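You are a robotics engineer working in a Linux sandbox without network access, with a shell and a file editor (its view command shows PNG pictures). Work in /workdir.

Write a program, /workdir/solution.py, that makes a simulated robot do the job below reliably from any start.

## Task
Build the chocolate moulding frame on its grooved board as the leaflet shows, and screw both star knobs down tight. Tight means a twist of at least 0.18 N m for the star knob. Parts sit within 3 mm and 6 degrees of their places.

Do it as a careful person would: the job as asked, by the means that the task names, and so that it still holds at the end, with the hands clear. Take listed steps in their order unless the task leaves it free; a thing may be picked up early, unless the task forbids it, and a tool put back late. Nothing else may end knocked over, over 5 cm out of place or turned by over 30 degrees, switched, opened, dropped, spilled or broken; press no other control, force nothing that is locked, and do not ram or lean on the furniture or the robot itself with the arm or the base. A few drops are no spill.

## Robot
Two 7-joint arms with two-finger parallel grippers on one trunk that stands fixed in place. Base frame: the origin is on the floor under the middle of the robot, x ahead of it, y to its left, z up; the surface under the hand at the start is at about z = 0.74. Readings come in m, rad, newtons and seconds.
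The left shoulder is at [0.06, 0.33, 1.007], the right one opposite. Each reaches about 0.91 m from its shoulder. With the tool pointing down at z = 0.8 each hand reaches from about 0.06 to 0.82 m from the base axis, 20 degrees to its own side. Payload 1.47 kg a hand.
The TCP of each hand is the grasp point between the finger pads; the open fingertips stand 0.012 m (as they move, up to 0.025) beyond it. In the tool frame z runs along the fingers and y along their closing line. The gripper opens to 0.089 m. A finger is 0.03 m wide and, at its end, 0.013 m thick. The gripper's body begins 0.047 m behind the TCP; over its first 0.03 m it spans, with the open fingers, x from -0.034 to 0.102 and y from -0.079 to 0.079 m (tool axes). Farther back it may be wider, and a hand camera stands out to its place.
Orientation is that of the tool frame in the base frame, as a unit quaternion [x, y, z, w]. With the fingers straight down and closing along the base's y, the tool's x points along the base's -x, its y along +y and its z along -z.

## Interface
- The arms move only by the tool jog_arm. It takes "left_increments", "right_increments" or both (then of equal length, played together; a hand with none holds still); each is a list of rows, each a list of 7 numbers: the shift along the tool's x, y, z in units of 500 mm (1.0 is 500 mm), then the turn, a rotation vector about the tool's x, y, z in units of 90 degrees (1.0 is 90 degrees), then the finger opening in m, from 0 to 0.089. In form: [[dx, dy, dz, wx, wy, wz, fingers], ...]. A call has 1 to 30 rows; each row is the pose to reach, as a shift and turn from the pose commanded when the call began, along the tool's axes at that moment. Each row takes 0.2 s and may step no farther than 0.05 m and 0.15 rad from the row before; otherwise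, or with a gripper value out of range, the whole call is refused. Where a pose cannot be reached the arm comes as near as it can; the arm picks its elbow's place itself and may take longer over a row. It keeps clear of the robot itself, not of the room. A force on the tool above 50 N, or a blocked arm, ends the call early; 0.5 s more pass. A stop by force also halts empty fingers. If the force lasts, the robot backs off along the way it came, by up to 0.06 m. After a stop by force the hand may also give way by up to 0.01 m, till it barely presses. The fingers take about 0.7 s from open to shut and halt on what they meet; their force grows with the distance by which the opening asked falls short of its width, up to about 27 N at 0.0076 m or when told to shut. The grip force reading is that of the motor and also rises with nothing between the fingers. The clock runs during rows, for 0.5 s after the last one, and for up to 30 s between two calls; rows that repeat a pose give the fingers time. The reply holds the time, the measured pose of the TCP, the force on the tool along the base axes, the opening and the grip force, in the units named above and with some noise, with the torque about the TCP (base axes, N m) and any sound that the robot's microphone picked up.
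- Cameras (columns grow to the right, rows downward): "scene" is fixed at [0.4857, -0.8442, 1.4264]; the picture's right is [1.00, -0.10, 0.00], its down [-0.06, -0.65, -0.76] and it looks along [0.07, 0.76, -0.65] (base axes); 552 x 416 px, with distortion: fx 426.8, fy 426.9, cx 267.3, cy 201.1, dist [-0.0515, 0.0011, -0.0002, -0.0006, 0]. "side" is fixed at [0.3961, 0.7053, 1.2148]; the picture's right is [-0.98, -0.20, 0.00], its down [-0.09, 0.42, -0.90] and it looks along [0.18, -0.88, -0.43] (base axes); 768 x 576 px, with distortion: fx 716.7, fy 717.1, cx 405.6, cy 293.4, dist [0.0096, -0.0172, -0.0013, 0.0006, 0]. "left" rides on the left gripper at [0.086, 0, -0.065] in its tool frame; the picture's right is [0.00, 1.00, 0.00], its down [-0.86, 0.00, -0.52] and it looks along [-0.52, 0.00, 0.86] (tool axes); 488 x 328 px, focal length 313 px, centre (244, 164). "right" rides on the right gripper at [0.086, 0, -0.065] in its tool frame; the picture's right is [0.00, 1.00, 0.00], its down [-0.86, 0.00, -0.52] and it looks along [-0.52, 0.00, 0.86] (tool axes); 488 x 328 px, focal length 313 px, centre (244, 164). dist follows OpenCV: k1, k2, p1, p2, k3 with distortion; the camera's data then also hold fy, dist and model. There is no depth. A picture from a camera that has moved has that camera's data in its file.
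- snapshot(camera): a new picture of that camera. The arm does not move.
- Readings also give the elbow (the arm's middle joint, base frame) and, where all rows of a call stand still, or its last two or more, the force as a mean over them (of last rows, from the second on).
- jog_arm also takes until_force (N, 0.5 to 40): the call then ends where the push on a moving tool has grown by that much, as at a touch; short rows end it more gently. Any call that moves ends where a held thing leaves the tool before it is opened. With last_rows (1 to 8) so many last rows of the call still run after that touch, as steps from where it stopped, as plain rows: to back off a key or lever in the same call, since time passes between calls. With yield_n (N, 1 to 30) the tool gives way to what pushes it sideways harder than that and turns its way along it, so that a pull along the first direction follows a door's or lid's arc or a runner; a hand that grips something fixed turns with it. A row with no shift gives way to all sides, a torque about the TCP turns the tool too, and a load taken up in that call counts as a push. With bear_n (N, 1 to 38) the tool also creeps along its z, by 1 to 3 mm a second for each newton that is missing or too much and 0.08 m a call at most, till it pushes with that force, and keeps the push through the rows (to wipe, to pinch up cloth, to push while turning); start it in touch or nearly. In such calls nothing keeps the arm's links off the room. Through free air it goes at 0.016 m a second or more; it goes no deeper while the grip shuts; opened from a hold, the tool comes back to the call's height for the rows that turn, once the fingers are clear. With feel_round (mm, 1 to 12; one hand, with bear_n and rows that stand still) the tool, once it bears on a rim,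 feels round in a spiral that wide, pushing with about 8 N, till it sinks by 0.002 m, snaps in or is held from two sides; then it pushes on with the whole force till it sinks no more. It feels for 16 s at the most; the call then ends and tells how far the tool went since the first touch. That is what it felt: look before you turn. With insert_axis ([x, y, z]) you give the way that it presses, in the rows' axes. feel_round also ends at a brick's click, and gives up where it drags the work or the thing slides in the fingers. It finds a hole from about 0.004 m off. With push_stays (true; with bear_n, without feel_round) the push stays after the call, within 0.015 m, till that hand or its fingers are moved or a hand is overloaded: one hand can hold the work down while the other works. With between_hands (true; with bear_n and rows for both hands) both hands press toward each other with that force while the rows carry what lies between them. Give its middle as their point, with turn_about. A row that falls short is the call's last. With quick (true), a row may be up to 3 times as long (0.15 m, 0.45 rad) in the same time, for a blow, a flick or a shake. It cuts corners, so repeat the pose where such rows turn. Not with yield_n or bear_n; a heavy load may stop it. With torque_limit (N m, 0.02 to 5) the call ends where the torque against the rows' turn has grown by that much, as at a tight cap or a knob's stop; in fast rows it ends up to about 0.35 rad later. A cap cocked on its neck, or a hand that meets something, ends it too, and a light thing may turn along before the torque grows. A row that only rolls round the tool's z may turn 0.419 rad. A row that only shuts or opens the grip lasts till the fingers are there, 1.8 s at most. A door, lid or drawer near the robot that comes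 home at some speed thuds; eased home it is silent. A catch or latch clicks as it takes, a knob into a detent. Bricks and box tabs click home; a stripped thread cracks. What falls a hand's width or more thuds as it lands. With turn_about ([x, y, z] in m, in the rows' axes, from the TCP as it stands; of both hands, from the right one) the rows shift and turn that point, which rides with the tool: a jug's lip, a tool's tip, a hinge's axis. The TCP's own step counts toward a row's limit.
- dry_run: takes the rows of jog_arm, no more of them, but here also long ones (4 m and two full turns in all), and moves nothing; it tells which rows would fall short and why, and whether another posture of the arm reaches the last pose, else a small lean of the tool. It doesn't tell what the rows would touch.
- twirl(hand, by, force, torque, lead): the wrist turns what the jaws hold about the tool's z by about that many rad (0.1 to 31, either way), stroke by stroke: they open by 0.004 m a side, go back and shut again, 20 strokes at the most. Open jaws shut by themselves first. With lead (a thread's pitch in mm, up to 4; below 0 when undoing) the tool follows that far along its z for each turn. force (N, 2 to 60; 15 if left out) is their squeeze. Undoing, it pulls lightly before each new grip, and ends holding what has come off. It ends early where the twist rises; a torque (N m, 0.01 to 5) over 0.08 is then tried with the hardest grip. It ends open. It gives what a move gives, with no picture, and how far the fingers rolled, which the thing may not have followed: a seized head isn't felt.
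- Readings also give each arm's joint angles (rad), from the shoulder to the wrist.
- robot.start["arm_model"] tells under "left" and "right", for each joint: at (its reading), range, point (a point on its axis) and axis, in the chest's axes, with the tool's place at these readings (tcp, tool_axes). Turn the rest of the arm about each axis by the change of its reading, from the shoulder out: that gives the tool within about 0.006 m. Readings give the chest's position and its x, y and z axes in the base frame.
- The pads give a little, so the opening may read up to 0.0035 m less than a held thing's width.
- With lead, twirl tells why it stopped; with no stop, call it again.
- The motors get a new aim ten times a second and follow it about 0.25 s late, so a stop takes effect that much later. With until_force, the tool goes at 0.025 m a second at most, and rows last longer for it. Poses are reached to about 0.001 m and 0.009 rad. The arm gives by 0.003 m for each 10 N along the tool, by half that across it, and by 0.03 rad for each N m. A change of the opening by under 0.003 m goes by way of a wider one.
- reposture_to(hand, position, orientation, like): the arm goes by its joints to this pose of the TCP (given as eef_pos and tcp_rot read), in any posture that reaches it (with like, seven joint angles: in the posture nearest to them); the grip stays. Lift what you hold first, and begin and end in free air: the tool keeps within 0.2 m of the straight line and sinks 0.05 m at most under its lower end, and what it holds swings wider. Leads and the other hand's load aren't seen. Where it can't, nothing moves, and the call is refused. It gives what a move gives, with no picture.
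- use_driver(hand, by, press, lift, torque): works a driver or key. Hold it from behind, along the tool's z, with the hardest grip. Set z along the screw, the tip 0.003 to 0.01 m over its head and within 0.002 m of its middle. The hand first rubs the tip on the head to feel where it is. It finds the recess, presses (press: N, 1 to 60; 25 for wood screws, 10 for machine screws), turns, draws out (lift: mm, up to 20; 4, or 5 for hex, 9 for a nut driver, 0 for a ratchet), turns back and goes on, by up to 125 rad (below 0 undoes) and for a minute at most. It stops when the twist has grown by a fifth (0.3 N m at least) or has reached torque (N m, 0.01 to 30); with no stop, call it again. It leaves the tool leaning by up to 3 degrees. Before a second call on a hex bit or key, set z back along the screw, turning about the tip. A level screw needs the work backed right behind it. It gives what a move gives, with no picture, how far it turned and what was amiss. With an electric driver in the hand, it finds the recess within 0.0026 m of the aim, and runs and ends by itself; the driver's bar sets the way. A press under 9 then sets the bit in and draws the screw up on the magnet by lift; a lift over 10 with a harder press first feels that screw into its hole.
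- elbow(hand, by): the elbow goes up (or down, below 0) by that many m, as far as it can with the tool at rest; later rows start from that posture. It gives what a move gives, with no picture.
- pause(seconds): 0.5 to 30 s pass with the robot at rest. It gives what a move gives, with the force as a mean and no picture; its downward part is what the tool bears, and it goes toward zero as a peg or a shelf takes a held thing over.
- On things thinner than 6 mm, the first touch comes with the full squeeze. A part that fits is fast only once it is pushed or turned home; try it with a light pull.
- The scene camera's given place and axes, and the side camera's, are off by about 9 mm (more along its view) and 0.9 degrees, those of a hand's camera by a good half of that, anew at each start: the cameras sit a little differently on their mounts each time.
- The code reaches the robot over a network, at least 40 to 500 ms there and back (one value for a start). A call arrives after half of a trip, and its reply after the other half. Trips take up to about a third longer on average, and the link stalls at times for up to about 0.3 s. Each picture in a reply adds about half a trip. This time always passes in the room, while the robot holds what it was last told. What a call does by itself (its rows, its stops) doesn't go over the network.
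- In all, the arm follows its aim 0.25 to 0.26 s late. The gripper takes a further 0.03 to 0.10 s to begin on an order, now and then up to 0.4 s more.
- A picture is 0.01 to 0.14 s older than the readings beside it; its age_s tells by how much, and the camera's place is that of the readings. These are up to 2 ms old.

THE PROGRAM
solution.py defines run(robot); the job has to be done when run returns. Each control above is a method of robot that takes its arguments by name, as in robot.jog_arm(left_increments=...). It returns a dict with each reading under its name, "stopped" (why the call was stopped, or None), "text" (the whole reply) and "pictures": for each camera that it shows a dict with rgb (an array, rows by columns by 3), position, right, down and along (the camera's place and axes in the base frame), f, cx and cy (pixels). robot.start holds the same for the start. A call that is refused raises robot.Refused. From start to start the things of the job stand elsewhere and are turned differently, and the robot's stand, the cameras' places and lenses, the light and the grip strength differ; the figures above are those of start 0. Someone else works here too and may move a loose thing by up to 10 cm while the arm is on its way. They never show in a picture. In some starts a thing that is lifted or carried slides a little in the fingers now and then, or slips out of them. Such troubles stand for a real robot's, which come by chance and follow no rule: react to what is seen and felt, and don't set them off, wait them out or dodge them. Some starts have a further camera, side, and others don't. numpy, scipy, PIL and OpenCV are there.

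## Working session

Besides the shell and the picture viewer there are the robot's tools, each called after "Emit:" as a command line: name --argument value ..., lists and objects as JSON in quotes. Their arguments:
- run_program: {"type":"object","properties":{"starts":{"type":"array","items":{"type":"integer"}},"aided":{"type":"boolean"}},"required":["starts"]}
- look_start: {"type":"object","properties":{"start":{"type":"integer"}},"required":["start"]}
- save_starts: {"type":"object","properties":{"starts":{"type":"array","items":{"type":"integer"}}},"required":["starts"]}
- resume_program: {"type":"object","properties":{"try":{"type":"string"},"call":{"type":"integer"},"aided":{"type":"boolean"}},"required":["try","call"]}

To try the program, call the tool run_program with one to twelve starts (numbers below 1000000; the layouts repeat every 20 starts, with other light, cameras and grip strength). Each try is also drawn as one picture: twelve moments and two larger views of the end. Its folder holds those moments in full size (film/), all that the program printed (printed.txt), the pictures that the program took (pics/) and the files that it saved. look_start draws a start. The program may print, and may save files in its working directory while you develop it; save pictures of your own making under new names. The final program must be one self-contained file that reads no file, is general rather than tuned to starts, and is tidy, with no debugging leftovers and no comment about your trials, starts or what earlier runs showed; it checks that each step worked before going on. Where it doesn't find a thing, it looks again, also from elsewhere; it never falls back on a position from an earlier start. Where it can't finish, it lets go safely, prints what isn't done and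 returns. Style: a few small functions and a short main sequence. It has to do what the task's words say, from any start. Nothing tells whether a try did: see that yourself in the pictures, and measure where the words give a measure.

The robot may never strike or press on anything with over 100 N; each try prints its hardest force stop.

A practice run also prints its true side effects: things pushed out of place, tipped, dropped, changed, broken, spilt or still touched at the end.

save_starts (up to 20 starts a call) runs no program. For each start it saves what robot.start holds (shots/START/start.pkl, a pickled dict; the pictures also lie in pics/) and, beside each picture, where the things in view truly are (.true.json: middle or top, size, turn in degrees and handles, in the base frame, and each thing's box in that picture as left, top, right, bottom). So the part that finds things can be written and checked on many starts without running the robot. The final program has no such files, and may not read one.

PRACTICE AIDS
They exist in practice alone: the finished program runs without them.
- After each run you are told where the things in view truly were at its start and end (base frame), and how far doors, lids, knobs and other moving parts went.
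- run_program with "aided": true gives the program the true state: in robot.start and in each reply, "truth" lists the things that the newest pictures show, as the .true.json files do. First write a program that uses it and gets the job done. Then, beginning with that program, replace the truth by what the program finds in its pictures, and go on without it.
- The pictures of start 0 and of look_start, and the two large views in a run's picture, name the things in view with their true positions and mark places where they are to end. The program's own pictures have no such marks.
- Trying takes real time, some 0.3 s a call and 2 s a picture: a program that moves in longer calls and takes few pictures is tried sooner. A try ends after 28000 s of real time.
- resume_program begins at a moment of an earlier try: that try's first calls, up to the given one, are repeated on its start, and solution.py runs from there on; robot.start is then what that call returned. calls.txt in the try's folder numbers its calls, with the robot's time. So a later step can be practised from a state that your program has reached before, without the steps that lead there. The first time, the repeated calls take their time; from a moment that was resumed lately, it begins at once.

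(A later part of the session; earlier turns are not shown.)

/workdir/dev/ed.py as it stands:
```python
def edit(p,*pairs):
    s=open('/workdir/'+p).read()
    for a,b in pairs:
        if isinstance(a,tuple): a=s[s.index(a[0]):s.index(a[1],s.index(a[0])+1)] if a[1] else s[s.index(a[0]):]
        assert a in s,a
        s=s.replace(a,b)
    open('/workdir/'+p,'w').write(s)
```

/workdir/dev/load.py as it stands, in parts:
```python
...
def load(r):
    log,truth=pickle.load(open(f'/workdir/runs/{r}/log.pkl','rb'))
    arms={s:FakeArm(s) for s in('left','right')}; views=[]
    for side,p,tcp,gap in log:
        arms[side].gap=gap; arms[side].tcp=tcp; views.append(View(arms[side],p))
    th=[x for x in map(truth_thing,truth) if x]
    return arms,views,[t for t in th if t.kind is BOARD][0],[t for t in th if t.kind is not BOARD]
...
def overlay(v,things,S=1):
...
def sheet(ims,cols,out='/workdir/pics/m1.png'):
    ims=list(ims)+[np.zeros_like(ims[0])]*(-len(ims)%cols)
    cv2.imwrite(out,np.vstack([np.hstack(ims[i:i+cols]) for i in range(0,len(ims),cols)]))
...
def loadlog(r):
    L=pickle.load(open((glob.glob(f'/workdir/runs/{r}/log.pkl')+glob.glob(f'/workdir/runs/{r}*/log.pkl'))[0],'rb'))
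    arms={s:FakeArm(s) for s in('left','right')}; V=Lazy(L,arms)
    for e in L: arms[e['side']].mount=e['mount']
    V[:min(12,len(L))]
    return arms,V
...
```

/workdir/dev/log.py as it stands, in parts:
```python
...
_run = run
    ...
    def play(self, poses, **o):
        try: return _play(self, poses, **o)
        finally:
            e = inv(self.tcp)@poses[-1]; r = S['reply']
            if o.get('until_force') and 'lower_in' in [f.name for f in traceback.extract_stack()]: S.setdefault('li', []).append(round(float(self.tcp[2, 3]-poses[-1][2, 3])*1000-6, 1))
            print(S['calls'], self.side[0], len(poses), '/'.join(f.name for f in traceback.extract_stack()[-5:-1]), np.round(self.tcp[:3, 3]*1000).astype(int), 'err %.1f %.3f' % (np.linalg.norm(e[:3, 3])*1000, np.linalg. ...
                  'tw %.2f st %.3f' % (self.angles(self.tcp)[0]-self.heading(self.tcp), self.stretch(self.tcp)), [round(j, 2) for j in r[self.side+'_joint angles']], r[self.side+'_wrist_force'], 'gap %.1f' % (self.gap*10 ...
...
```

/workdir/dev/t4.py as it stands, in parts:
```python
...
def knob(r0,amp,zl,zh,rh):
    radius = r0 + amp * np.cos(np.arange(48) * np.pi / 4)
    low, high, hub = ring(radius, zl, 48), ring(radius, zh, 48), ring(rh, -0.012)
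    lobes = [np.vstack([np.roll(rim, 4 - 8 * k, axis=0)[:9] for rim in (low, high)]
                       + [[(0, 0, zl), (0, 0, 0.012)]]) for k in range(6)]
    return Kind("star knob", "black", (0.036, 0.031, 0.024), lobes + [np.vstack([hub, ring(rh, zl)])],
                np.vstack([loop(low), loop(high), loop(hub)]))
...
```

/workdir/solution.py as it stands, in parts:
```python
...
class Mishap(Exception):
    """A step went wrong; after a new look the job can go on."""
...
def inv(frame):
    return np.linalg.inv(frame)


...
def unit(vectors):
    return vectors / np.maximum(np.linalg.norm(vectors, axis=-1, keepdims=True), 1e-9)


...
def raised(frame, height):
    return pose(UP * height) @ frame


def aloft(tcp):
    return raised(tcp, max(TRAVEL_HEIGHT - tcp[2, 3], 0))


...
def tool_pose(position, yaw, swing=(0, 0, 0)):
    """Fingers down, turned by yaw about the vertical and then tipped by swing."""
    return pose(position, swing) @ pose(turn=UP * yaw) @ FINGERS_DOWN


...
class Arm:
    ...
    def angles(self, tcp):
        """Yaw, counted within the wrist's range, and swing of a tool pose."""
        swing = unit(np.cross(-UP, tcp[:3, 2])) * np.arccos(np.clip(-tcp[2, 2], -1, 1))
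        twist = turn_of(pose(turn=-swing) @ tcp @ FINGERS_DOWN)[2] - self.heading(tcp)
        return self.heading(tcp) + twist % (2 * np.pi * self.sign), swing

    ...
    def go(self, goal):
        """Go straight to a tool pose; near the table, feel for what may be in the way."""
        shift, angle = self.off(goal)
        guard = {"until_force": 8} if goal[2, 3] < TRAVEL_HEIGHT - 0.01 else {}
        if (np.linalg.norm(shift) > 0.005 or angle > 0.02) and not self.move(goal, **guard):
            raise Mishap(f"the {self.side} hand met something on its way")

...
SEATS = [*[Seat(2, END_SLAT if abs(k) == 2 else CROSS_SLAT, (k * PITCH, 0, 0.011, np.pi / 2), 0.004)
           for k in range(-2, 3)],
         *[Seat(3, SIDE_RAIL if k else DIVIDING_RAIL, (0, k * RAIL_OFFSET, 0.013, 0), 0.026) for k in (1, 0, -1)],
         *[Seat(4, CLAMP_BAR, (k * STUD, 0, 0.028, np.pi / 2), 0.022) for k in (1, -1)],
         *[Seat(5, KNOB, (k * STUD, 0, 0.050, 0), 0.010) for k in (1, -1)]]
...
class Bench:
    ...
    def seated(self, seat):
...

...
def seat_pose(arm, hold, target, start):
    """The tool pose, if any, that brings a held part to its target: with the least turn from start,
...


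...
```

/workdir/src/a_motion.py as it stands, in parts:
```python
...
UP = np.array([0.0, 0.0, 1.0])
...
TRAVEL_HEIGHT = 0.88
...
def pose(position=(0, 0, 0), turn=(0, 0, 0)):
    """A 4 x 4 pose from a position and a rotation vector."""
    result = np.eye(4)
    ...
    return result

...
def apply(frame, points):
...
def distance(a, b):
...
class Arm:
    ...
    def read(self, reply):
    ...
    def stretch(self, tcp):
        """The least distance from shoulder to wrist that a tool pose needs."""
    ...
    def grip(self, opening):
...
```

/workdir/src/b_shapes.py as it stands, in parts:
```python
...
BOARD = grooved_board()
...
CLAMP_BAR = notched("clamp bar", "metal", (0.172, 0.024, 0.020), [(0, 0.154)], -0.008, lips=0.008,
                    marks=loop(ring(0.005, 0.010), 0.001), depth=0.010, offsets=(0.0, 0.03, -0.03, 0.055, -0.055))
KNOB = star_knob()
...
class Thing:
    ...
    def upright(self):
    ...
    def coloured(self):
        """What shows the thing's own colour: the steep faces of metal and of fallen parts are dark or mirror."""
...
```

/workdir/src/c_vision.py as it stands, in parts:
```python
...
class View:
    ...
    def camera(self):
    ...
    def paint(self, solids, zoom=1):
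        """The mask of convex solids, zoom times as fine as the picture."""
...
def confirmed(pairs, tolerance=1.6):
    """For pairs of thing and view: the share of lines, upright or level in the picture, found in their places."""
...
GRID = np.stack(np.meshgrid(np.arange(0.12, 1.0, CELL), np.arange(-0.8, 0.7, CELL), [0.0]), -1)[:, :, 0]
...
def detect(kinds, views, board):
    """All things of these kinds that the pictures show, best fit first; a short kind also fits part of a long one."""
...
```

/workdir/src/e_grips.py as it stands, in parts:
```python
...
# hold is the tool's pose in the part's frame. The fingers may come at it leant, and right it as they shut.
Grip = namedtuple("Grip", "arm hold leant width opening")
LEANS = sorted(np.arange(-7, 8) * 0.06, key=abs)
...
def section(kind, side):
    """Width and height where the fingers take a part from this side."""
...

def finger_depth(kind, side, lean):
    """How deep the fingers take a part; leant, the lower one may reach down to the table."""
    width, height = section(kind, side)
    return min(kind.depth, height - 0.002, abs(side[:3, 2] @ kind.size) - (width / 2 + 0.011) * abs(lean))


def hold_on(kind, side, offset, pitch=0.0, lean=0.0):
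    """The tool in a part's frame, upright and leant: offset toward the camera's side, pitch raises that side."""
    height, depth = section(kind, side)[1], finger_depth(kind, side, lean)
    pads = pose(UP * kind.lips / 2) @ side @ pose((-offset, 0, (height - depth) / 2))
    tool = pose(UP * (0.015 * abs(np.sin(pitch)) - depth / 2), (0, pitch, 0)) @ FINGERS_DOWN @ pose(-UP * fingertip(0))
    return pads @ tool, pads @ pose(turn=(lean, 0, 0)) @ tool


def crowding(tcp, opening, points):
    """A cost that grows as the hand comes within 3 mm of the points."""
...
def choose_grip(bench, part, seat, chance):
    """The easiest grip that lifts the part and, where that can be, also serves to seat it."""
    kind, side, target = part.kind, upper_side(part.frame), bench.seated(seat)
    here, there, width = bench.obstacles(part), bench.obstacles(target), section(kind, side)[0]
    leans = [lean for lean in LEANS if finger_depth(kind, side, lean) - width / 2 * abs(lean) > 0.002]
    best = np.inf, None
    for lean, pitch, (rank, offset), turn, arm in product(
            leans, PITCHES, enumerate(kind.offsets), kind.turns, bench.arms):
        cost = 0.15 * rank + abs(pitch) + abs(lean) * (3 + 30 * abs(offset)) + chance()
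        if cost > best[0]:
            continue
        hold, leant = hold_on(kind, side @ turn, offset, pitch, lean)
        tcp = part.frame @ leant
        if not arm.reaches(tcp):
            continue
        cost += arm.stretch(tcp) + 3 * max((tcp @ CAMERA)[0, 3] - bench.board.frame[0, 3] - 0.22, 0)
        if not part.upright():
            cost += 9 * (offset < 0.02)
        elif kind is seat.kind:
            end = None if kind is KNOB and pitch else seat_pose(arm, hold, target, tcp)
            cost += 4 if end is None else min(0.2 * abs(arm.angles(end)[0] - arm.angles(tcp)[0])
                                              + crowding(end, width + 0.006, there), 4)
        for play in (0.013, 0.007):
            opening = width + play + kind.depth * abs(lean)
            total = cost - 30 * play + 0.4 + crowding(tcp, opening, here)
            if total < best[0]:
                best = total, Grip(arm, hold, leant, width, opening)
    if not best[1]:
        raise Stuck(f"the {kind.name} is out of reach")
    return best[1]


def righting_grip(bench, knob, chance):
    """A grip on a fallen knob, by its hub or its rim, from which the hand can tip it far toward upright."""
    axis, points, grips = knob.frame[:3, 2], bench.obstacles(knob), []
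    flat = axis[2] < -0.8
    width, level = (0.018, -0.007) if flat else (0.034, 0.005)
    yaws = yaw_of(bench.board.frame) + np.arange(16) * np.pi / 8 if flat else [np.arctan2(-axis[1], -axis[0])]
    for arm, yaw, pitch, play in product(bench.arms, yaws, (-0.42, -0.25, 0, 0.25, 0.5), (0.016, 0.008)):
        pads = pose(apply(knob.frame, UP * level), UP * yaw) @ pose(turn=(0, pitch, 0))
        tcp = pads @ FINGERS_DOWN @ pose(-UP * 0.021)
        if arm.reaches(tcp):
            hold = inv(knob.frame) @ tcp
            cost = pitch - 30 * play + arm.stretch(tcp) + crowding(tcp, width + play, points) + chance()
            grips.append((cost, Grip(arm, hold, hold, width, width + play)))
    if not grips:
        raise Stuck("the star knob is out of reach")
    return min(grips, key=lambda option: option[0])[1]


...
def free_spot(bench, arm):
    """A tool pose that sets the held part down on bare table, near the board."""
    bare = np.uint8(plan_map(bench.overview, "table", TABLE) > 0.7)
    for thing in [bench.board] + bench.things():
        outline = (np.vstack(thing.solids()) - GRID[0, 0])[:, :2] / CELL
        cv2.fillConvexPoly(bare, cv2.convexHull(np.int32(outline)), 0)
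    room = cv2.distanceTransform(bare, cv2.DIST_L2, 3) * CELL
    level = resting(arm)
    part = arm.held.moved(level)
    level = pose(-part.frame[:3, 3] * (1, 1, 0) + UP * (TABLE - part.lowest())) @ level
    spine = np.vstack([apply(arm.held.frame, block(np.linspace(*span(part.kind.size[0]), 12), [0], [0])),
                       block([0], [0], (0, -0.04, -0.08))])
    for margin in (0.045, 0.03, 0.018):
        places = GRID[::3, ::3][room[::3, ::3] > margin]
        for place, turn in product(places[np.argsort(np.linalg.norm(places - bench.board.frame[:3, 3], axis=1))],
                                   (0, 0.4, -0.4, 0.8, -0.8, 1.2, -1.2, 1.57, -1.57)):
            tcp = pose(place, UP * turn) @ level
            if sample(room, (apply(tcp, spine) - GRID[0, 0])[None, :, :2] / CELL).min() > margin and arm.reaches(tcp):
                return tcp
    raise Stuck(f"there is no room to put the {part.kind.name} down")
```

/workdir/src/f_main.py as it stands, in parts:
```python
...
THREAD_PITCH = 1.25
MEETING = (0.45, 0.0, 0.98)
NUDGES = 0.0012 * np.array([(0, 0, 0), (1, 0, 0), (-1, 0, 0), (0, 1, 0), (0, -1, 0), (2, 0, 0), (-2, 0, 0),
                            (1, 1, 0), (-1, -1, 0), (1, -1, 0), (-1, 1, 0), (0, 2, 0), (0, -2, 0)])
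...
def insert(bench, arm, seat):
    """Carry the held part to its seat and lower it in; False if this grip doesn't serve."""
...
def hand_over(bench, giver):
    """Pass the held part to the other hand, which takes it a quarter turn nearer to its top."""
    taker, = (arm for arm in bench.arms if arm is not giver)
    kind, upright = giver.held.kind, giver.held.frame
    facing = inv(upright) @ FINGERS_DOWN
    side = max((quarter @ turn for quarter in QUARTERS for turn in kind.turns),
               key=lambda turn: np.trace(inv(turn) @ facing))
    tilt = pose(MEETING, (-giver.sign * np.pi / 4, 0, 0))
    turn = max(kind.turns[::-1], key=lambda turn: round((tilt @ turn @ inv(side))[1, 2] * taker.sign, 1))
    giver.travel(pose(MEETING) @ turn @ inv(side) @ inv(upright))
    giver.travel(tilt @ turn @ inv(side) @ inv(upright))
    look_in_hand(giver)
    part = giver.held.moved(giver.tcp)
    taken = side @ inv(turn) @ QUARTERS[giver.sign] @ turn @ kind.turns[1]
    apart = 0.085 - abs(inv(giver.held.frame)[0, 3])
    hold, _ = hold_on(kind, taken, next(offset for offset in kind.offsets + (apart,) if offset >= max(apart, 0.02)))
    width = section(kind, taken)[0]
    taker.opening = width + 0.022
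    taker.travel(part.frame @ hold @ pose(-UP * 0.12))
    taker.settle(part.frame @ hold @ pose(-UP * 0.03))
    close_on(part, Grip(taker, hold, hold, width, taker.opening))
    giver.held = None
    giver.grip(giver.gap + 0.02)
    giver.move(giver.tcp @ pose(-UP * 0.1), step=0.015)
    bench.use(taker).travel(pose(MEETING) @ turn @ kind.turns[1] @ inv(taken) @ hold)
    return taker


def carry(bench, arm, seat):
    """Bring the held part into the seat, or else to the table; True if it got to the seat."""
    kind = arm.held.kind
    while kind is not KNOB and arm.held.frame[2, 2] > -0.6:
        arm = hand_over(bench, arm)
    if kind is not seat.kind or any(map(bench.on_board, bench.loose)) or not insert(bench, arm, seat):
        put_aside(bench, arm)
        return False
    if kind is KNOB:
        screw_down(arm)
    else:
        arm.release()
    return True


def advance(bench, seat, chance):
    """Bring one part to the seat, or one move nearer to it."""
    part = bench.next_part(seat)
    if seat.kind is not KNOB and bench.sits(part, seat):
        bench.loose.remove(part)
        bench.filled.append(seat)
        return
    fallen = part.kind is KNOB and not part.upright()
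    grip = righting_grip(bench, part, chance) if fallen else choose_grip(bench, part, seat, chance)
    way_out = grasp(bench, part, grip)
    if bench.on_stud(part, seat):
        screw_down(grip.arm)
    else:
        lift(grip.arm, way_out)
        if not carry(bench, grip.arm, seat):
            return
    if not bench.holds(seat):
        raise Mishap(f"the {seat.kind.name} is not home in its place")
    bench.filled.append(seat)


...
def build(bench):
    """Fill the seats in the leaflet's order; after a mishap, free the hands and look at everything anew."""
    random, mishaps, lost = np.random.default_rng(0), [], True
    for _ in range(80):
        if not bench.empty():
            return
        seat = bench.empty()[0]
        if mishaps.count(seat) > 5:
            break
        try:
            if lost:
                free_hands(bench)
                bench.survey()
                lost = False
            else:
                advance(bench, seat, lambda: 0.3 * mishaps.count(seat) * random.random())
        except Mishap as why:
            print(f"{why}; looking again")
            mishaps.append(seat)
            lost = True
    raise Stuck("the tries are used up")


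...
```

```bash
cd /workdir; export OMP_NUM_THREADS=1 OPENBLAS_NUM_THREADS=1; (timeout 550 python3 dev/t11.py a 018_start30 018_start14 018_start3 > /tmp/o1.txt 2>&1 & timeout 550 python3 dev/t11.py f 018_start24 018_start29 018_start36 017_start12 017_start13 017_start15 015_start1 015_start25 013_start17 > /tmp/o2.txt 2>&1; wait); cat /tmp/o1.txt /tmp/o2.txt | sed 's/\[ */[/g; s/  */ /g' | cut -c1-330
```

```text
018_start30 0 sr0.88 sr0.86 dr0.91 cb0.96 cs0.95 cb0.90 cs0.87 es0.86 cs0.81 cb0.73!F sk0.99[1. 751.7] sk0.98[1. 752.1] dr0.37!F cs0.42!F cb0.36!F sk0.41!F[0. 769.2] sk0.34!F[-1. 751.7] sk0.34!F[0.4 753. ] MISSED end slat 36s
018_start30 44 sr0.86 sr0.82 dr0.84 cb0.97 cb0.94 cs0.90 es0.89 sk0.99[1. 751.3] sk0.98[1. 751.7] cb0.50!F cb0.41!F sk0.48!F[0.4 785.6] sk0.40!F[0.4 799.4] sk0.40!F[0.4 752.6] sk0.34!F[0.4 781.3] 31s
018_start30 65 sr0.89 sr0.83 dr0.88 es0.95 cb0.94 cb0.91 cs0.90 cb0.79!F cb0.74!F sk0.98[1. 751.7] sk0.98[1. 751.6] dr0.49!F dr0.42!F cb0.41!F sk0.39!F[1. 822.1] sk0.34!F[-1. 753.2] 32s
018_start30 86 sr0.88 dr0.91 sr0.81 cb0.98 cs0.90 cb0.88 es0.80 sk0.98[1. 753.4] sk0.98[1. 752.7] cb0.66!F cb0.46!F cs0.41!F sk0.45!F[0.4 780.2] sk0.37!F[0.4 754.3] sk0.36!F[0.4 752.4] 31s
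018_start30 107 sr0.88 sr0.81 dr0.85 cb0.96 cb0.92 es0.90 cs0.89 cb0.76!F sk0.99[1. 752.1] sk0.96[1. 752.3] cb0.51!F cb0.40!F sk0.51!F[0.4 779.6] sk0.37!F[0.4 776.6] sk0.31!F[-0. 754.2] 24s
018_start30 128 sr0.87 sr0.81 dr0.90 cb0.95 cs0.89 es0.88 cb0.86 cb0.75!F sk0.99[1. 751.5] sk0.98[1. 751.5] cb0.66!F cs0.36!F cb0.33!F sk0.40!F[-0. 782.8] sk0.36!F[1. 783.8] sk0.35!F[0.4 758.5] 29s
018_start14 0 sr0.87 sr0.85 dr0.91 cb0.96 cs0.95 cs0.95 cb0.94 cs0.89 es0.89 es0.85 sk0.98[1. 752.2] cb0.70!F sk0.95[1. 750.9] cb0.43!F sk0.53!F[0. 784.6] sk0.40!F[0.4 805.8] sk0.40!F[0.4 756.4] sk0.31!F[0.4 789.6] 29s
018_start14 25 sr0.89 sr0.85 dr0.88 cs0.95 cb0.95 cs0.94 cb0.93 es0.89 es0.88 cs0.87 cb0.81!F sk0.96[1. 751.3] sk0.64[0.4 752.4] cb0.33!F sk0.53!F[0.4 780.9] sk0.38!F[0.4 754.4] sk0.37!F[0.4 805.8] sk0.34!F[0.4 805.2] 30s
018_start14 42 sr0.85 sr0.81 dr0.84 cb0.98 cs0.97 cs0.96 cb0.94 cs0.91 es0.89 es0.85 cb0.74!F cb0.72!F sk0.93[1. 752.] cb0.51!F sk0.63[0.4 759.3] sk0.52!F[0.4 781.3] sk0.46!F[-0. 756.5] sk0.42!F[0. 754.9] sk0.33!F[0.4 811.5] 30s
018_start14 59 sr0.82 dr0.87 sr0.77 cs0.97 cs0.95 cb0.96 cb0.95 cs0.89 es0.89 es0.85 cb0.69!F sk0.95[1. 751.8] cb0.36!F sk0.63[0.4 756.7] sk0.59!F[0. 789.2] sk0.39!F[0.4 752.6] sk0.33!F[0.4 790.9] sk0.33!F[0. 809.1] 26s
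018_start14 76 sr0.90 sr0.88 dr0.92 cs0.95 cb0.95 cb0.93 cs0.91 es0.88 es0.87 cs0.87 cb0.76!F sk0.94[1. 750.5] cs0.58!F sk0.68[0.4 752.1] sk0.50!F[0.4 776.9] sk0.43!F[0.4 754.2] sk0.38!F[1. 804.3] sk0.37!F[0.4 785.7] sk0.37!F[0.4 757.2] 24s
018_start14 93 sr0.86 sr0.81 dr0.87 cs0.97 cb0.96 cb0.95 cs0.90 es0.89 cs0.88 es0.86 cb0.72!F sk0.94[1. 752.] cb0.48!F sk0.63[0.4 759.3] sk0.54!F[0. 791.6] sk0.41!F[0. 754.9] sk0.30!F[0.4 782.8] 27s
018_start3 0 dr0.95 sr0.85 sr0.81 cs0.96 cb0.95 cb0.93 cs0.90 es0.86 es0.85 cs0.85 sk0.98[1. 752.5] sk0.97[1. 750.7] cb0.58!F sk0.43!F[0.4 751.6] sk0.42!F[0.4 811.6] sk0.36!F[1. 750.2] 29s
018_start3 28 dr0.95 sr0.83 sr0.83 cs0.96 cb0.96 cb0.95 cs0.93 cs0.90 es0.88 es0.86 sk0.97[1. 750.8] sk0.85[0.4 752.3] sk0.38!F[0.4 760. ] sk0.36!F[0.4 805.6] sk0.33!F[0.4 763.5] sk0.30!F[0.4 805.4] 28s
018_start3 45 dr0.98 sr0.85 sr0.80 cs0.97 cb0.93 cs0.91 es0.91 cs0.90 cb0.90 es0.88 sk0.98[1. 751.8] sk0.84[0.4 753.7] cb0.55!F cb0.52!F sk0.41!F[0.4 755.1] sk0.32!F[0.4 760.4] sk0.32!F[0.4 753.7] 31s
018_start3 65 sr0.87 dr0.95 sr0.78 cs0.96 cb0.92 cb0.92 cs0.90 cs0.90 es0.88 es0.87 sk0.86[-1. 751.3] cb0.57!F sk0.83!POSTURE[1. 749.] cb0.32!F sk0.39!F[0.4 822. ] sk0.36!F[0.4 753.4] sk0.33!F[0.4 759.4] sk0.33!F[0. 766.3] 29s
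018_start24 0 sr0.88 dr0.93 sr0.79 cs0.94 cb0.92 cs0.91 cb0.92 cs0.91 es0.90 es0.89 sk0.98[1. 751.4] sk0.96[1. 751.7] cs0.58!F sk0.39!F[0.4 805.5] sk0.37!F[0.4 752.5] sk0.33!F[0.4 804.9] sk0.32!F[-0. 804.6] 33s
018_start29 0 sr0.88 sr0.87 dr0.88 cs0.96 cb0.93 cb0.92 cs0.90 es0.85 cb0.86!F es0.85 cs0.84 sk0.99[1. 752.8] sk0.96[1. 752.5] sk0.54!F[0.4 805.4] sk0.48!F[0. 780.7] sk0.36!F[0.4 753.2] sk0.33!F[0.4 785.5] 33s
018_start36 0 sr0.85 sr0.82 dr0.89 cb0.95 cb0.95 cs0.94 es0.87 cb0.86!F cs0.80 cs0.79 es0.73 sk0.99[1. 752.4] sk0.98[1. 753.] cb0.47!F sk0.54!F[0.4 775.9] sk0.52!F[0.4 805.2] sk0.52!F[0.4 755.4] sk0.44!F[1. 763.9] sk0.42!F[1. 804.8] sk0.39!F[0.4 807.3] 32s
017_start12 0 sr0.92 sr0.89 dr0.89 cs0.98 cb0.95 cb0.94 es0.91 es0.90 cs0.77 dr0.62!F sk0.99[1. 752.6] sk0.98[1. 753.1] cb0.41!F sk0.65!F[0.4 788.1] sk0.35!F[0.4 764.9] sk0.33!F[0.4 797.2] sk0.30!F[0.4 750.1] MISSED cross slat 34s
017_start13 0 sr0.85 sr0.85 dr0.88 cs0.94 cb0.94 cs0.93 cb0.94 cs0.92 cb0.87!F es0.85 cb0.85!F es0.84 sk0.98[1. 752.3] sk0.97[1. 752.9] cb0.43!F sk0.57!F[0. 761.8] sk0.57!F[0.4 792.8] sk0.39!F[0. 805.3] sk0.35!F[1. 749.8] 26s
017_start15 0 sr0.88 sr0.88 dr0.86 cs0.99 cs0.93 cb0.93 cb0.92 es0.87 cs0.87 es0.86 sk0.98[1. 752.1] sk0.98[1. 751.4] cb0.52!F cb0.39!F cb0.39!F sk0.42!F[0. 805.4] sk0.36!F[0.4 754.7] sk0.35!F[0.4 762. ] sk0.34!F[0.4 805.6] sk0.33!F[0. 762.7] sk0.32!F[0. 760.6] 32s
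015_start1 0 sr0.87 sr0.86 dr0.86 es0.93 es0.93 cb0.93 cs0.91 cb0.91 cs0.90 cs0.89 cb0.78!F sk0.98[1. 751.9] sk0.98[1. 753.2] es0.55!F cs0.42!F cb0.42!F es0.37!F sk0.52!F[0. 807.1] sk0.47!F[1. 752.9] sk0.46!F[0. 805.7] sk0.35!F[0. 762.5] 30s
015_start25 0 sr0.90 dr0.95 sr0.83 cb0.98 cb0.93 es0.86 cs0.84 cs0.83 cb0.80!F sk0.98[1. 753.] sk0.94[1. 752.7] es0.36!F sk0.59!F[0.4 804.5] sk0.57!F[-0. 760.4] sk0.32!F[0.4 780.5] MISSED end slat cross slat 26s
013_start17 0 sr0.89 dr0.91 sr0.81 cb0.98 cb0.95 cs0.88 cs0.88 cs0.87 es0.87 es0.82 cb0.80!F cb0.79!F sk0.99[1. 752.6] sk0.98[1. 752.1] cs0.32!F sk0.54!F[0.4 756.4] sk0.35!F[0.4 801.9] sk0.35!F[0. 761.7] sk0.32!F[-1. 747.5] 28s
```

```bash
cd /workdir; export OMP_NUM_THREADS=1 OPENBLAS_NUM_THREADS=1; cat > dev/t26.py <<'E'
exec(open('dev/load.py').read())
ims=[]
for r in sys.argv[1:]:
    arms,V=loadlog(r); ov=V[:12]; T=[t for v in ov for t in v.truth]; b=[t for t in T if t.kind is BOARD][0]
    for u in detect([CLAMP_BAR],ov,b):
        if u.score<0.65: continue
        true=any(t.kind is CLAMP_BAR and distance(t.frame,u.frame)<0.015 for t in T)
        vs=sorted(ov,key=lambda v:np.linalg.norm(v.camera[:2,3]-u.frame[:2,3]))[:3]
        sh=[]
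        for v in vs:
            m=v.paint(u.coloured())*v.sight; sh.append([(m*v.colours['metal']).sum(),m.sum()])
        sh=np.sum(sh,0)
        print(r,true,round(u.score,2),u.frame[:3,3].round(3)*1000,u.frame[2,:3],'share %.2f conf %.2f'%(sh[0]/sh[1],confirmed([(u,v) for v in vs])))
        if not true: ims.append(overlay(vs[0],[u]))
sheet(ims[:9],3)
E
python3 dev/t26.py 018_start29 018_start36 017_start13 015_start25 013_start17 018_start30
```

```text
018_start29 True 0.93 [ 545. -303.  750.] [0.   0.01 1.  ] share 0.97 conf 0.93
018_start29 True 0.92 [ 507. -249.  750.] [0.   0.01 1.  ] share 0.95 conf 0.93
018_start29 False 0.86 [693. -74. 750.] [ 0.01  0.04 -1.  ] share 0.86 conf 0.81
018_start36 True 0.95 [ 649. -434.  751.] [-0.    0.04  1.  ] share 0.97 conf 0.98
018_start36 True 0.95 [ 562. -340.  752.] [-0.01 -0.02  1.  ] share 0.97 conf 0.98
018_start36 False 0.86 [ 682. -131.  753.] [ 0.01  0.   -1.  ] share 0.88 conf 0.78
017_start13 True 0.94 [ 577. -340.  750.] [-0.   -0.02  1.  ] share 0.97 conf 0.95
017_start13 True 0.94 [ 454. -339.  750.] [-0.   -0.02  1.  ] share 0.97 conf 0.95
017_start13 False 0.87 [ 727. -112.  754.] [ 0.04 -0.12 -0.99] share 0.86 conf 0.62
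017_start13 False 0.85 [ 688. -108.  752.] [ 0.03 -0.03 -1.  ] share 0.86 conf 0.75
015_start25 True 0.98 [ 561. -396.  750.] [ 0.   -0.03  1.  ] share 0.97 conf 0.98
015_start25 True 0.93 [ 582. -291.  751.] [ 0.   -0.03  1.  ] share 0.97 conf 0.94
015_start25 False 0.8 [760. -93. 751.] [0.04 0.15 0.99] share 0.84 conf 0.48
013_start17 True 0.98 [ 612. -433.  751.] [ 0.   -0.07  1.  ] share 0.97 conf 0.98
013_start17 True 0.95 [ 798. -516.  751.] [-0.   -0.06  1.  ] share 0.96 conf 0.90
013_start17 False 0.8 [ 768. -157.  750.] [-0.03 -0.07  1.  ] share 0.72 conf 0.50
013_start17 False 0.79 [ 811. -156.  752.] [-0.05 -0.17  0.98] share 0.73 conf 0.54
018_start30 True 0.96 [ 784. -282.  750.] [ 0.   -0.02  1.  ] share 0.97 conf 0.97
018_start30 True 0.9 [ 567. -278.  750.] [-0.    0.05  1.  ] share 0.98 conf 0.92
018_start30 False 0.73 [724.  24. 751.] [-0.03  0.12  0.99] share 0.71 conf 0.57
```

View /workdir/pics/m1.png

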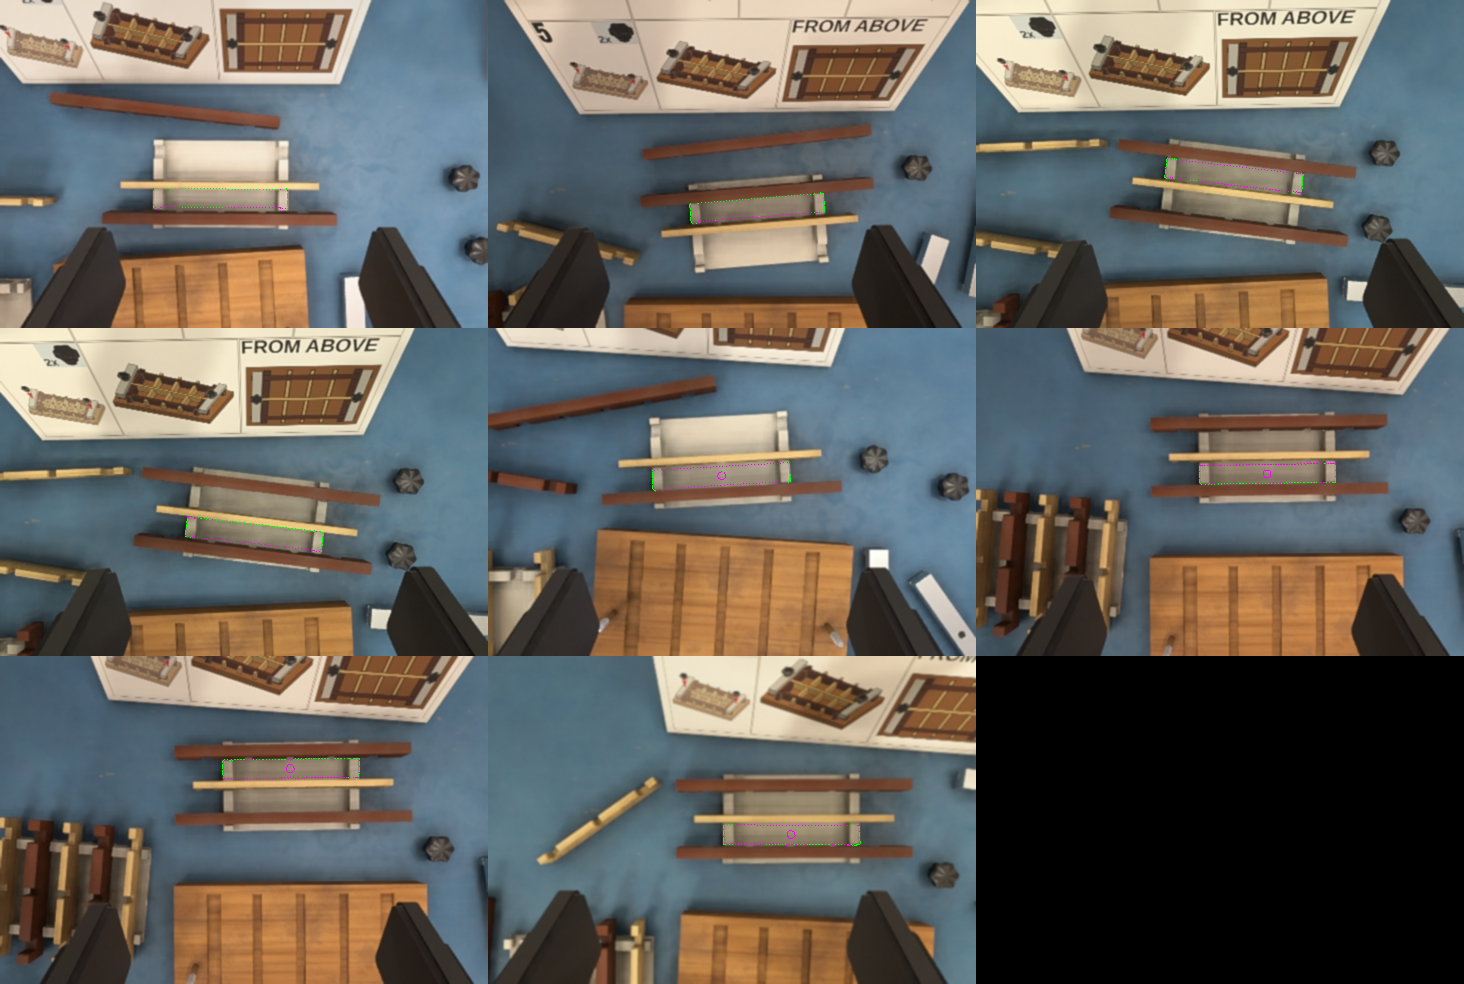

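```bash
cd /workdir; export OMP_NUM_THREADS=1 OPENBLAS_NUM_THREADS=1; (awk '($1>=269 && $1<=275) || ($1>=328 && $1<=334)' runs/018_start2/moves.txt; echo; awk '($1>=84 && $1<=90)' runs/018_start3/moves.txt; echo;  awk '($1>=148 && $1<=150)' runs/018_start2/moves.txt; awk '($1>=117 && $1<=123)' runs/018_start6/moves.txt ) | cut -c1-215; python3 - <<'E'
import pickle
s=pickle.load(open('shots/2/start.pkl','rb')); print([j['range'] for j in s['arm_model']['right']['joints']] if 'joints' in s['arm_model']['right'] else s['arm_model']['right'])
E
```

```text
269 r 7 retry/topple/lift/move [ 686 -345  810] err 0.4 0.000 tw -4.96 st 0.538 [0.27, 0.74, -0.49, 1.55, 0.75, 1.0, 1.29] [-0.4, 1.2, 0.0] gap 31.1 {'until_force': 15} 
270 r 3 put_aside/travel/go/move [ 686 -346  880] err 0.9 0.000 tw -4.96 st 0.547 [0.28, 0.64, -0.53, 1.51, 0.68, 1.13, 1.36] [-0.1, 0.2, -0.5] gap 31.1  
271 r 21 put_aside/travel/go/move [ 672 -343  880] err 0.6 0.005 tw -3.39 st 0.371 [0.5, 0.5, -0.38, 2.3, 0.46, -0.57, 0.01] [-0.1, 0.3, 0.9] gap 31.1  
272 r 3 put_aside/travel/go/move [ 672 -343  801] err 1.1 0.005 tw -3.39 st 0.387 [0.4, 0.73, -0.29, 2.24, 0.38, -0.73, 0.14] [-0.1, -0.7, -0.1] gap 31.1 {'until_force': 8} 
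273 r 13 topple/g/put_aside/move [ 674 -342  792] err 26.1 0.015 tw -3.40 st 0.392 [0.39, 0.76, -0.28, 2.22, 0.37, -0.75, 0.15] [-0.3, 0.0, 0.4] gap 31.1 {'until_force': 6} stopped in row 8 (right hand): the arm was
274 r 4 g/put_aside/release/grip [ 674 -342  791] err 1.4 0.008 tw -3.39 st 0.392 [0.39, 0.76, -0.28, 2.22, 0.37, -0.74, 0.15] [-0.3, -0.4, -0.2] gap 40.1  
275 r 7 g/put_aside/release/move [ 673 -342  835] err 1.1 0.003 tw -3.40 st 0.380 [0.43, 0.63, -0.32, 2.27, 0.4, -0.66, 0.09] [-0.2, 0.2, 0.3] gap 40.1  
328 r 2 grasp/travel/go/move [ 700 -373  881] err 1.0 0.006 tw -2.56 st 0.548 [0.48, 0.72, -0.78, 1.5, 0.66, 1.05, -0.98] [-0.7, 0.8, -1.2] gap 50.3  
329 r 6 grasp/travel/go/move [ 701 -373  880] err 0.5 0.083 tw -2.57 st 0.648 [0.12, 1.24, -0.7, 0.39, 0.47, 1.85, -0.65] [-1.0, -0.3, -0.3] gap 50.3  
330 r 3 grasp/travel/go/move [ 698 -373  862] err 36.8 0.057 tw -2.57 st 0.649 [0.12, 1.28, -0.69, 0.37, 0.46, 1.85, -0.65] [-0.4, -1.3, -0.6] gap 50.3 {'until_force': 8} 
332 r 3 settle/travel/go/move [ 697 -372  828] err 31.8 0.029 tw -2.58 st 0.649 [0.12, 1.33, -0.69, 0.37, 0.46, 1.82, -0.63] [-0.4, -0.6, 0.0] gap 50.3 {'until_force': 8} 
333 r 3 use/travel/go/move [ 696 -372  846] err 34.2 0.004 tw -2.57 st 0.648 [0.13, 1.27, -0.61, 0.43, 0.37, 1.81, -0.63] [0.5, 0.6, 0.5] gap 50.3  
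334 r 8 use/travel/go/move [ 530 -450 1020] err 0.5 0.005 tw -2.15 st 0.486 [0.65, 0.04, -0.91, 1.86, 0.03, 1.26, -1.02] [-0.5, 0.1, 0.2] gap 50.3  

84 r 2 grasp/travel/go/move [ 734 -486  880] err 0.7 0.002 tw -4.20 st 0.610 [-0.25, 0.83, 0.11, 1.09, -0.23, 1.17, 1.19] [-0.3, 0.1, -0.6] gap 50.0  
85 r 6 grasp/travel/go/move [ 729 -491  880] err 4.4 0.259 tw -4.13 st 0.649 [-0.31, 1.22, 0.2, 0.38, -0.07, 1.65, 0.99] [-0.1, -0.1, -0.4] gap 50.0  
86 r 4 grasp/travel/go/move [ 728 -491  877] err 53.0 0.243 tw -4.12 st 0.649 [-0.32, 1.22, 0.2, 0.39, -0.06, 1.65, 0.98] [-0.9, 0.2, 0.3] gap 50.0 {'until_force': 8} 
88 r 4 settle/travel/go/move [ 727 -491  877] err 5.0 0.242 tw -4.12 st 0.649 [-0.32, 1.22, 0.2, 0.38, -0.06, 1.66, 0.98] [0.4, -0.6, 0.0] gap 50.0  
89 r 4 settle/travel/go/move [ 725 -490  868] err 72.2 0.218 tw -4.12 st 0.648 [-0.32, 1.29, 0.21, 0.28, -0.05, 1.7, 0.97] [0.1, -0.2, -0.1] gap 50.0 {'until_force': 8} 
90 r 2 use/travel/go/move [ 724 -489  881] err 1.9 0.008 tw -4.12 st 0.649 [-0.32, 1.24, 0.21, 0.34, -0.05, 1.69, 0.97] [0.2, 0.1, -0.1] gap 50.0  

148 r 8 retry/right/lift/move [ 663 -475  807] err 2.1 0.003 tw -5.75 st 0.465 [-0.24, 0.53, -0.02, 1.92, 0.6, 0.4, 2.07] [0.8, 1.1, -0.6] gap 17.1 {'until_force': 15} 
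149 r 3 put_aside/travel/go/move [ 663 -475  880] err 0.4 0.000 tw -5.75 st 0.471 [-0.18, 0.4, -0.1, 1.9, 0.51, 0.55, 2.18] [0.3, -0.7, 0.3] gap 17.1  
150 r 21 put_aside/travel/go/move [ 687 -406  881] err 28.6 0.608 tw -4.76 st 0.486 [0.46, 0.53, -0.5, 1.81, -0.65, 0.65, 2.28] [0.6, 0.7, 0.0] gap 0.3  stopped in row 16 (right hand): the held thing left the tool; 
117 r 2 settle/travel/go/move [ 649 -301  801] err 0.7 0.003 tw -5.50 st 0.450 [-0.18, 0.5, 0.19, 1.99, 0.55, 0.45, 1.8] [-0.5, 0.7, -0.8] gap 33.6 {'until_force': 8} 
118 r 7 grasp/g/close_on/move [ 649 -300  790] err 11.9 0.003 tw -5.50 st 0.450 [-0.18, 0.52, 0.2, 1.99, 0.56, 0.42, 1.79] [-0.1, -1.3, 1.3] gap 33.6 {'until_force': 6} stopped in row 5 (right hand): the force on th
119 r 4 grasp/g/close_on/grip [ 648 -300  791] err 1.6 0.000 tw -5.50 st 0.448 [-0.18, 0.52, 0.2, 2.0, 0.56, 0.41, 1.79] [0.3, -1.3, 0.5] gap 22.3  
120 r 8 grasp/g/close_on/move [ 649 -300  788] err 9.3 0.003 tw -5.50 st 0.450 [-0.18, 0.53, 0.2, 1.99, 0.56, 0.41, 1.78] [0.2, 0.0, 1.1] gap 22.3 {'until_force': 4} stopped in row 5 (right hand): the force on the t
121 r 3 grasp/g/close_on/move [ 648 -300  800] err 1.1 0.004 tw -5.50 st 0.450 [-0.18, 0.5, 0.19, 1.99, 0.56, 0.45, 1.8] [0.0, 0.0, -0.6] gap 22.3  
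122 r 3 use/travel/go/move [ 650 -300  882] err 2.5 0.005 tw -5.50 st 0.459 [-0.15, 0.34, 0.13, 1.96, 0.48, 0.62, 1.92] [-0.2, -0.1, -1.0] gap 22.3  
123 r 23 use/travel/go/move [ 547 -428  997] err 2.5 0.001 tw -2.67 st 0.475 [-0.38, 0.05, 0.16, 1.9, 0.05, 1.16, -0.51] [0.8, 0.6, -0.1] gap 22.3  
{'at': [-1.04859, -0.31259, 0.78191, 2.08602, 0.22759, 1.28823, 2.78555], 'range': [[-3.05433, 3.05433], [-2.02458, 2.05949], [-3.05433, 3.05433], [-0.05236, 3.15905], [-3.05433, 3.05433], [-1.65806, 3.10669], [-3.05433, 3.05433]], 'point': [[0.06, -0.33, 0.0], [0.06, -0.33, 0.0], [0.015, -0.2519, 0.2788], [0.0648, -0.2642, 0.2903], [0.3989, -0.3697, 0.2673], [0.3989, -0.3697, 0.2673], [0.4701, -0.3962, 0.1702]], 'axis': [[0.0, 0.0, 1.0], [0.8667, 0.4988, 0.0], [-0.1534, 0.2666, 0.9515], [0.2806, 0.935, -0.2167], [0.9001, -0.3347, -0.2789], [0.3485, 0.9373, 0.0], [-0.0001, 0.0, -1.0]], 'slides': [False, False, False, False, False, False, False], 'tcp': [0.4701, -0.3962, 0.0204], 'tool_axes': [[-1.0, 0.0, 0.0001], [0.0, 1.0, 0.0], [-0.0001, 0.0, -1.0]]}
```

```bash
cd /workdir; export OMP_NUM_THREADS=1 OPENBLAS_NUM_THREADS=1; python3 - <<'E'
exec(open('dev/ed.py').read())
edit('src/e_grips.py',
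('''Grip = namedtuple("Grip", "arm hold leant width opening")''','''Grip = namedtuple("Grip", "arm hold leant width opening firm", defaults=[True])'''),
(('def finger_depth(','def hold_on('),'''def finger_depth(kind, side, lean):
    """How deep the fingers take a part; at a flat one the lower finger goes on until it meets the table."""
    return min(kind.depth, abs(side[:3, 2] @ kind.size) + 0.002 - (section(kind, side)[0] / 2 + 0.011) * abs(lean))


'''),
('''    leans = [lean for lean in LEANS if finger_depth(kind, side, lean) - width / 2 * abs(lean) > 0.002]
''','''    bites = {lean: finger_depth(kind, side, lean) - width / 2 * abs(lean) for lean in LEANS}
    leans = [lean for lean in LEANS if bites[lean] > 0.004]
'''),
('''        cost = 0.15 * rank + abs(pitch) + abs(lean) * (3 + 30 * abs(offset)) + chance()
''','''        firm = part.upright() or bites[lean] > 0.008
        cost = 0.15 * rank + abs(pitch) + abs(lean) * (3 + 30 * abs(offset)) + 3 * (not firm) + chance()
'''),
('Grip(arm, hold, leant, width, opening)\n','Grip(arm, hold, leant, width, opening, firm)\n'),
('''    for arm, yaw, pitch, play in product(bench.arms, yaws, (-0.42, -0.25, 0, 0.25, 0.5), (0.016, 0.008)):
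        pads = pose(apply(knob.frame, UP * level), UP * yaw) @ pose(turn=(0, pitch, 0))
''','''    for arm, yaw, pitch, lean, play in product(
            bench.arms, yaws, (-0.42, -0.25, 0, 0.25, 0.5), (0,) if flat else (0, 0.2, -0.2), (0.016, 0.008)):
        pads = pose(apply(knob.frame, UP * level), UP * yaw) @ pose(turn=(lean, 0, 0)) @ pose(turn=(0, pitch, 0))
'''),
('''            cost = pitch - 30 * play + arm.stretch(tcp) + crowding(tcp, width + play, points) + chance()
            grips.append((cost, Grip(''','''            cost = pitch + 5 * abs(lean) - 30 * play + arm.stretch(tcp) + crowding(tcp, width + play, points)
            grips.append((cost + chance(), Grip('''),
('''    """A tool pose that sets the held part down on bare table, near the board."""''','''    """A tool pose that sets the held part down on bare table, near the board and if possible in easy reach."""'''),
('''    for margin in (0.045, 0.03, 0.018):
        places = GRID[::3, ::3][room[::3, ::3] > margin]
''','''    away = np.linalg.norm((GRID - arm.shoulder)[..., :2], axis=2)
    for reach, margin in product((0.62, 0.68, 0.9), (0.045, 0.03, 0.018)):
        places = GRID[::3, ::3][((room > margin) & (away < reach))[::3, ::3]]
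'''))
edit('src/f_main.py',
('MEETING = (0.45, 0.0, 0.98)\n',''),
('''    kind, upright = giver.held.kind, giver.held.frame
''','''    kind, upright = giver.held.kind, giver.held.frame
    meeting = (np.clip(bench.board.frame[0, 3] + 0.05, 0.45, 0.6), 0, TRAVEL_HEIGHT + 0.01)
'''),('MEETING','meeting'),
('''def carry(bench, arm, seat):
    """Bring the held part into the seat, or else to the table; True if it got to the seat."""
    kind = arm.held.kind
    while kind is not KNOB and arm.held.frame[2, 2] > -0.6:
        arm = hand_over(bench, arm)
    if kind is not seat.kind or any(map(bench.on_board, bench.loose)) or not insert(bench, arm, seat):
''','''def carry(bench, grip, seat):
    """Bring the held part into the seat, or else to a better place on the table; True if it got to the seat."""
    arm, kind = grip.arm, grip.arm.held.kind
    while grip.firm and kind is not KNOB and arm.held.frame[2, 2] > -0.6:
        arm = hand_over(bench, arm)
    wanted = grip.firm and kind is seat.kind and not any(map(bench.on_board, bench.loose))
    if not (wanted and insert(bench, arm, seat)):
'''),
('carry(bench, grip.arm, seat)','carry(bench, grip, seat)'),
('for _ in range(80):','for _ in range(120):'),('mishaps.count(seat) > 5','mishaps.count(seat) > 8'),
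('lambda: 0.3 * mishaps.count(seat) * random.random()','lambda: 0.3 * min(mishaps.count(seat), 4) * random.random()'))
E
sed -n '/^def hold_on/,/^def crowding/p' src/e_grips.py; cat dev/t6.py
```

```text
def hold_on(kind, side, offset, pitch=0.0, lean=0.0):
    """The tool in a part's frame, upright and leant: offset toward the camera's side, pitch raises that side."""
    height, depth = section(kind, side)[1], finger_depth(kind, side, lean)
    pads = pose(UP * kind.lips / 2) @ side @ pose((-offset, 0, (height - depth) / 2))
    tool = pose(UP * (0.015 * abs(np.sin(pitch)) - depth / 2), (0, pitch, 0)) @ FINGERS_DOWN @ pose(-UP * fingertip(0))
    return pads @ tool, pads @ pose(turn=(lean, 0, 0)) @ tool


def crowding(tcp, opening, points):
# offline grip planning on the true layouts
exec(open('dev/load.py').read())
import json
def layout(s):
    th={}
    for f in glob.glob(f'shots/{s}/pics/*.true.json'):
        for t in json.load(open(f))['things']: th[(t['name'],tuple(t['centre']))]=t
    th=[x for x in map(truth_thing,th.values()) if x]
    class R: start=pickle.load(open(f'shots/{s}/start.pkl','rb'))
    b=Bench(R); b.board=[t for t in th if t.kind is BOARD][0]; b.loose=[t for t in th if t.kind is not BOARD]
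    if b.board.frame[1,0]<0: b.board.frame=b.board.frame@BOARD.turns[1]
    return b
if __name__=='__main__':
  for s in map(int,sys.argv[1:]):
    b=layout(s); out=[]; t0=time.time()
    b.look=lambda arm,tcp:(arm.side[0],tcp)
    for seat in SEATS:
        p=min([t for t in b.loose if t.kind is seat.kind],key=lambda t:distance(t.frame,b.seated(seat).frame))
        b.around(p); b.around(b.seated(seat))
        g=choose_grip(b,p,seat,lambda:0); tcp=p.frame@g.leant
        e=seat_pose(g.arm,g.hold,b.seated(seat),tcp) if p.upright() else None
        h=inv(g.hold); pitch=np.arcsin(-h[2,0]*np.sign(h[0,0]))if p.kind is not KNOB else np.arccos(min(-h[2,2],1)); lean=np.linalg.norm(turn_of(inv(g.hold)@g.leant))
        txt=f"{p.kind.name[0]}{p.kind.name.split()[1][0]}:{g.arm.side[0]}{-(g.hold[:3,3]+0.025*g.hold[:3,2])@g.hold[:3,0]*-1000:.0f}"
        if abs(pitch)>.01: txt+=f" p{pitch:.2f}"
        if lean>.01: txt+=f" L{lean:.2f}"
        c=crowding(tcp,g.opening,b.obstacles(p))
        if c>0.1: txt+=f" crowd{c:.1f}"
        if g.opening-g.width<0.012: txt+=" tight"
        if e is None: txt+=" RELAY"
        else:
            d=abs(g.arm.angles(e)[0]-g.arm.angles(tcp)[0]); c=crowding(e,g.width+.006,b.obstacles(b.seated(seat)))
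            if d>1.6: txt+=f" turn{d:.1f}"
            if c>0.1: txt+=f" seatcrowd{c:.1f}"
        out.append(txt); b.loose.remove(p); b.filled.append(seat)
    print(s,' | '.join(out),round(time.time()-t0,1))
```

```bash
cd /workdir; export OMP_NUM_THREADS=1 OPENBLAS_NUM_THREADS=1; python3 dev/t6.py 1 5 17 | cut -c1-400; cat > dev/exp8.py <<'E'
ALWAYS = 1
def EXPERIMENT(robot):
    """whole build with parts let go on purpose, the way slips come"""
    G = globals(); rnd = np.random.default_rng(int(sum(robot.start['left_eef_pos'])*1e4 + robot.start['pictures']['left']['rgb'].sum()) % 99991)
    todo = [SEATS[k] for k in (rnd.integers(0, 5), rnd.integers(5, 8), rnd.integers(8, 10), rnd.integers(10, 12))]
    _carry = carry
    def carry_(bench, grip, seat):
        if seat in todo:
            todo.remove(seat); arm = grip.arm; mode = rnd.choice(['low', 'high', 'mid'], p=[0.35, 0.3, 0.35]); t = 0
            goal = seat_pose(arm, inv(arm.held.frame), bench.seated(seat), arm.tcp); nxt = raised(arm.tcp, 0.02)
            if mode != 'low': arm.go(raised(arm.tcp, rnd.uniform(0.02, 0.07)) if mode == 'high' else aloft(arm.tcp)); nxt = raised(arm.tcp, 0.02)
            if mode == 'mid' and goal is not None:
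                t = rnd.uniform(0.15, 0.8); (y0, s0), (y1, s1) = arm.angles(arm.tcp), arm.angles(goal); a, b = arm.tcp[:3, 3], aloft(goal)[:3, 3]
                arm.go(tool_pose(a+t*(b-a), y0+t*(y1-y0), s0+t*(s1-s0))); nxt = pose(unit(b-a)*0.02) @ arm.tcp
            name, arm.held, arm.opening = arm.held.kind.name, None, arm.gap+0.006
            arm.play([nxt]*3); arm.grip(0.0)
            print('SABOTAGED', name, mode, round(t, 2), [(x['centre'], x['tilt']) for x in robot.snapshot(camera='scene')['truth'] if x['name'] == name and (x['tilt'] > 5 or abs(x['centre'][2]-0.779) > 0.003)])
            raise Mishap('let go')
        return _carry(bench, grip, seat)
    G['carry'] = carry_
    _run(robot)
E
cat src/*.py dev/log.py dev/exp8.py > solution.py; python3 -c "import ast;ast.parse(open('solution.py').read())"; rm -f runs/00*/log.pkl runs/01[0-2]*/log.pkl; df -h . | tail -1; free -m
```

```text
1 es:r28 p0.30 | cs:l30 | cs:l30 | cs:l30 | es:l30 | sr:r80 | dr:r80 | sr:r27 L0.12 RELAY | cb:r0 | cb:r0 | sk:r-0 | sk:r0 9.2
5 es:l-30 p-0.15 turn1.7 | cs:l-30 | cs:l30 | cs:l30 | es:l30 | sr:r80 | dr:r80 L0.12 | sr:l25 p0.30 L0.36 | cb:r0 | cb:r0 | sk:r0 L0.06 | sk:r-0 7.9
17 es:r-30 | cs:r-30 | cs:l-30 | cs:l30 | es:l30 | sr:r80 | dr:r79 p0.15 L0.06 | sr:r27 L0.30 | cb:r-0 | cb:r3 p-0.45 | sk:r0 | sk:r0 9.7
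/dev/vda        252G  2.3G   79G   3% /
               total        used        free      shared  buff/cache   available
Mem:            3987         339        3433          13         432        3647
Swap:              0           0           0
```

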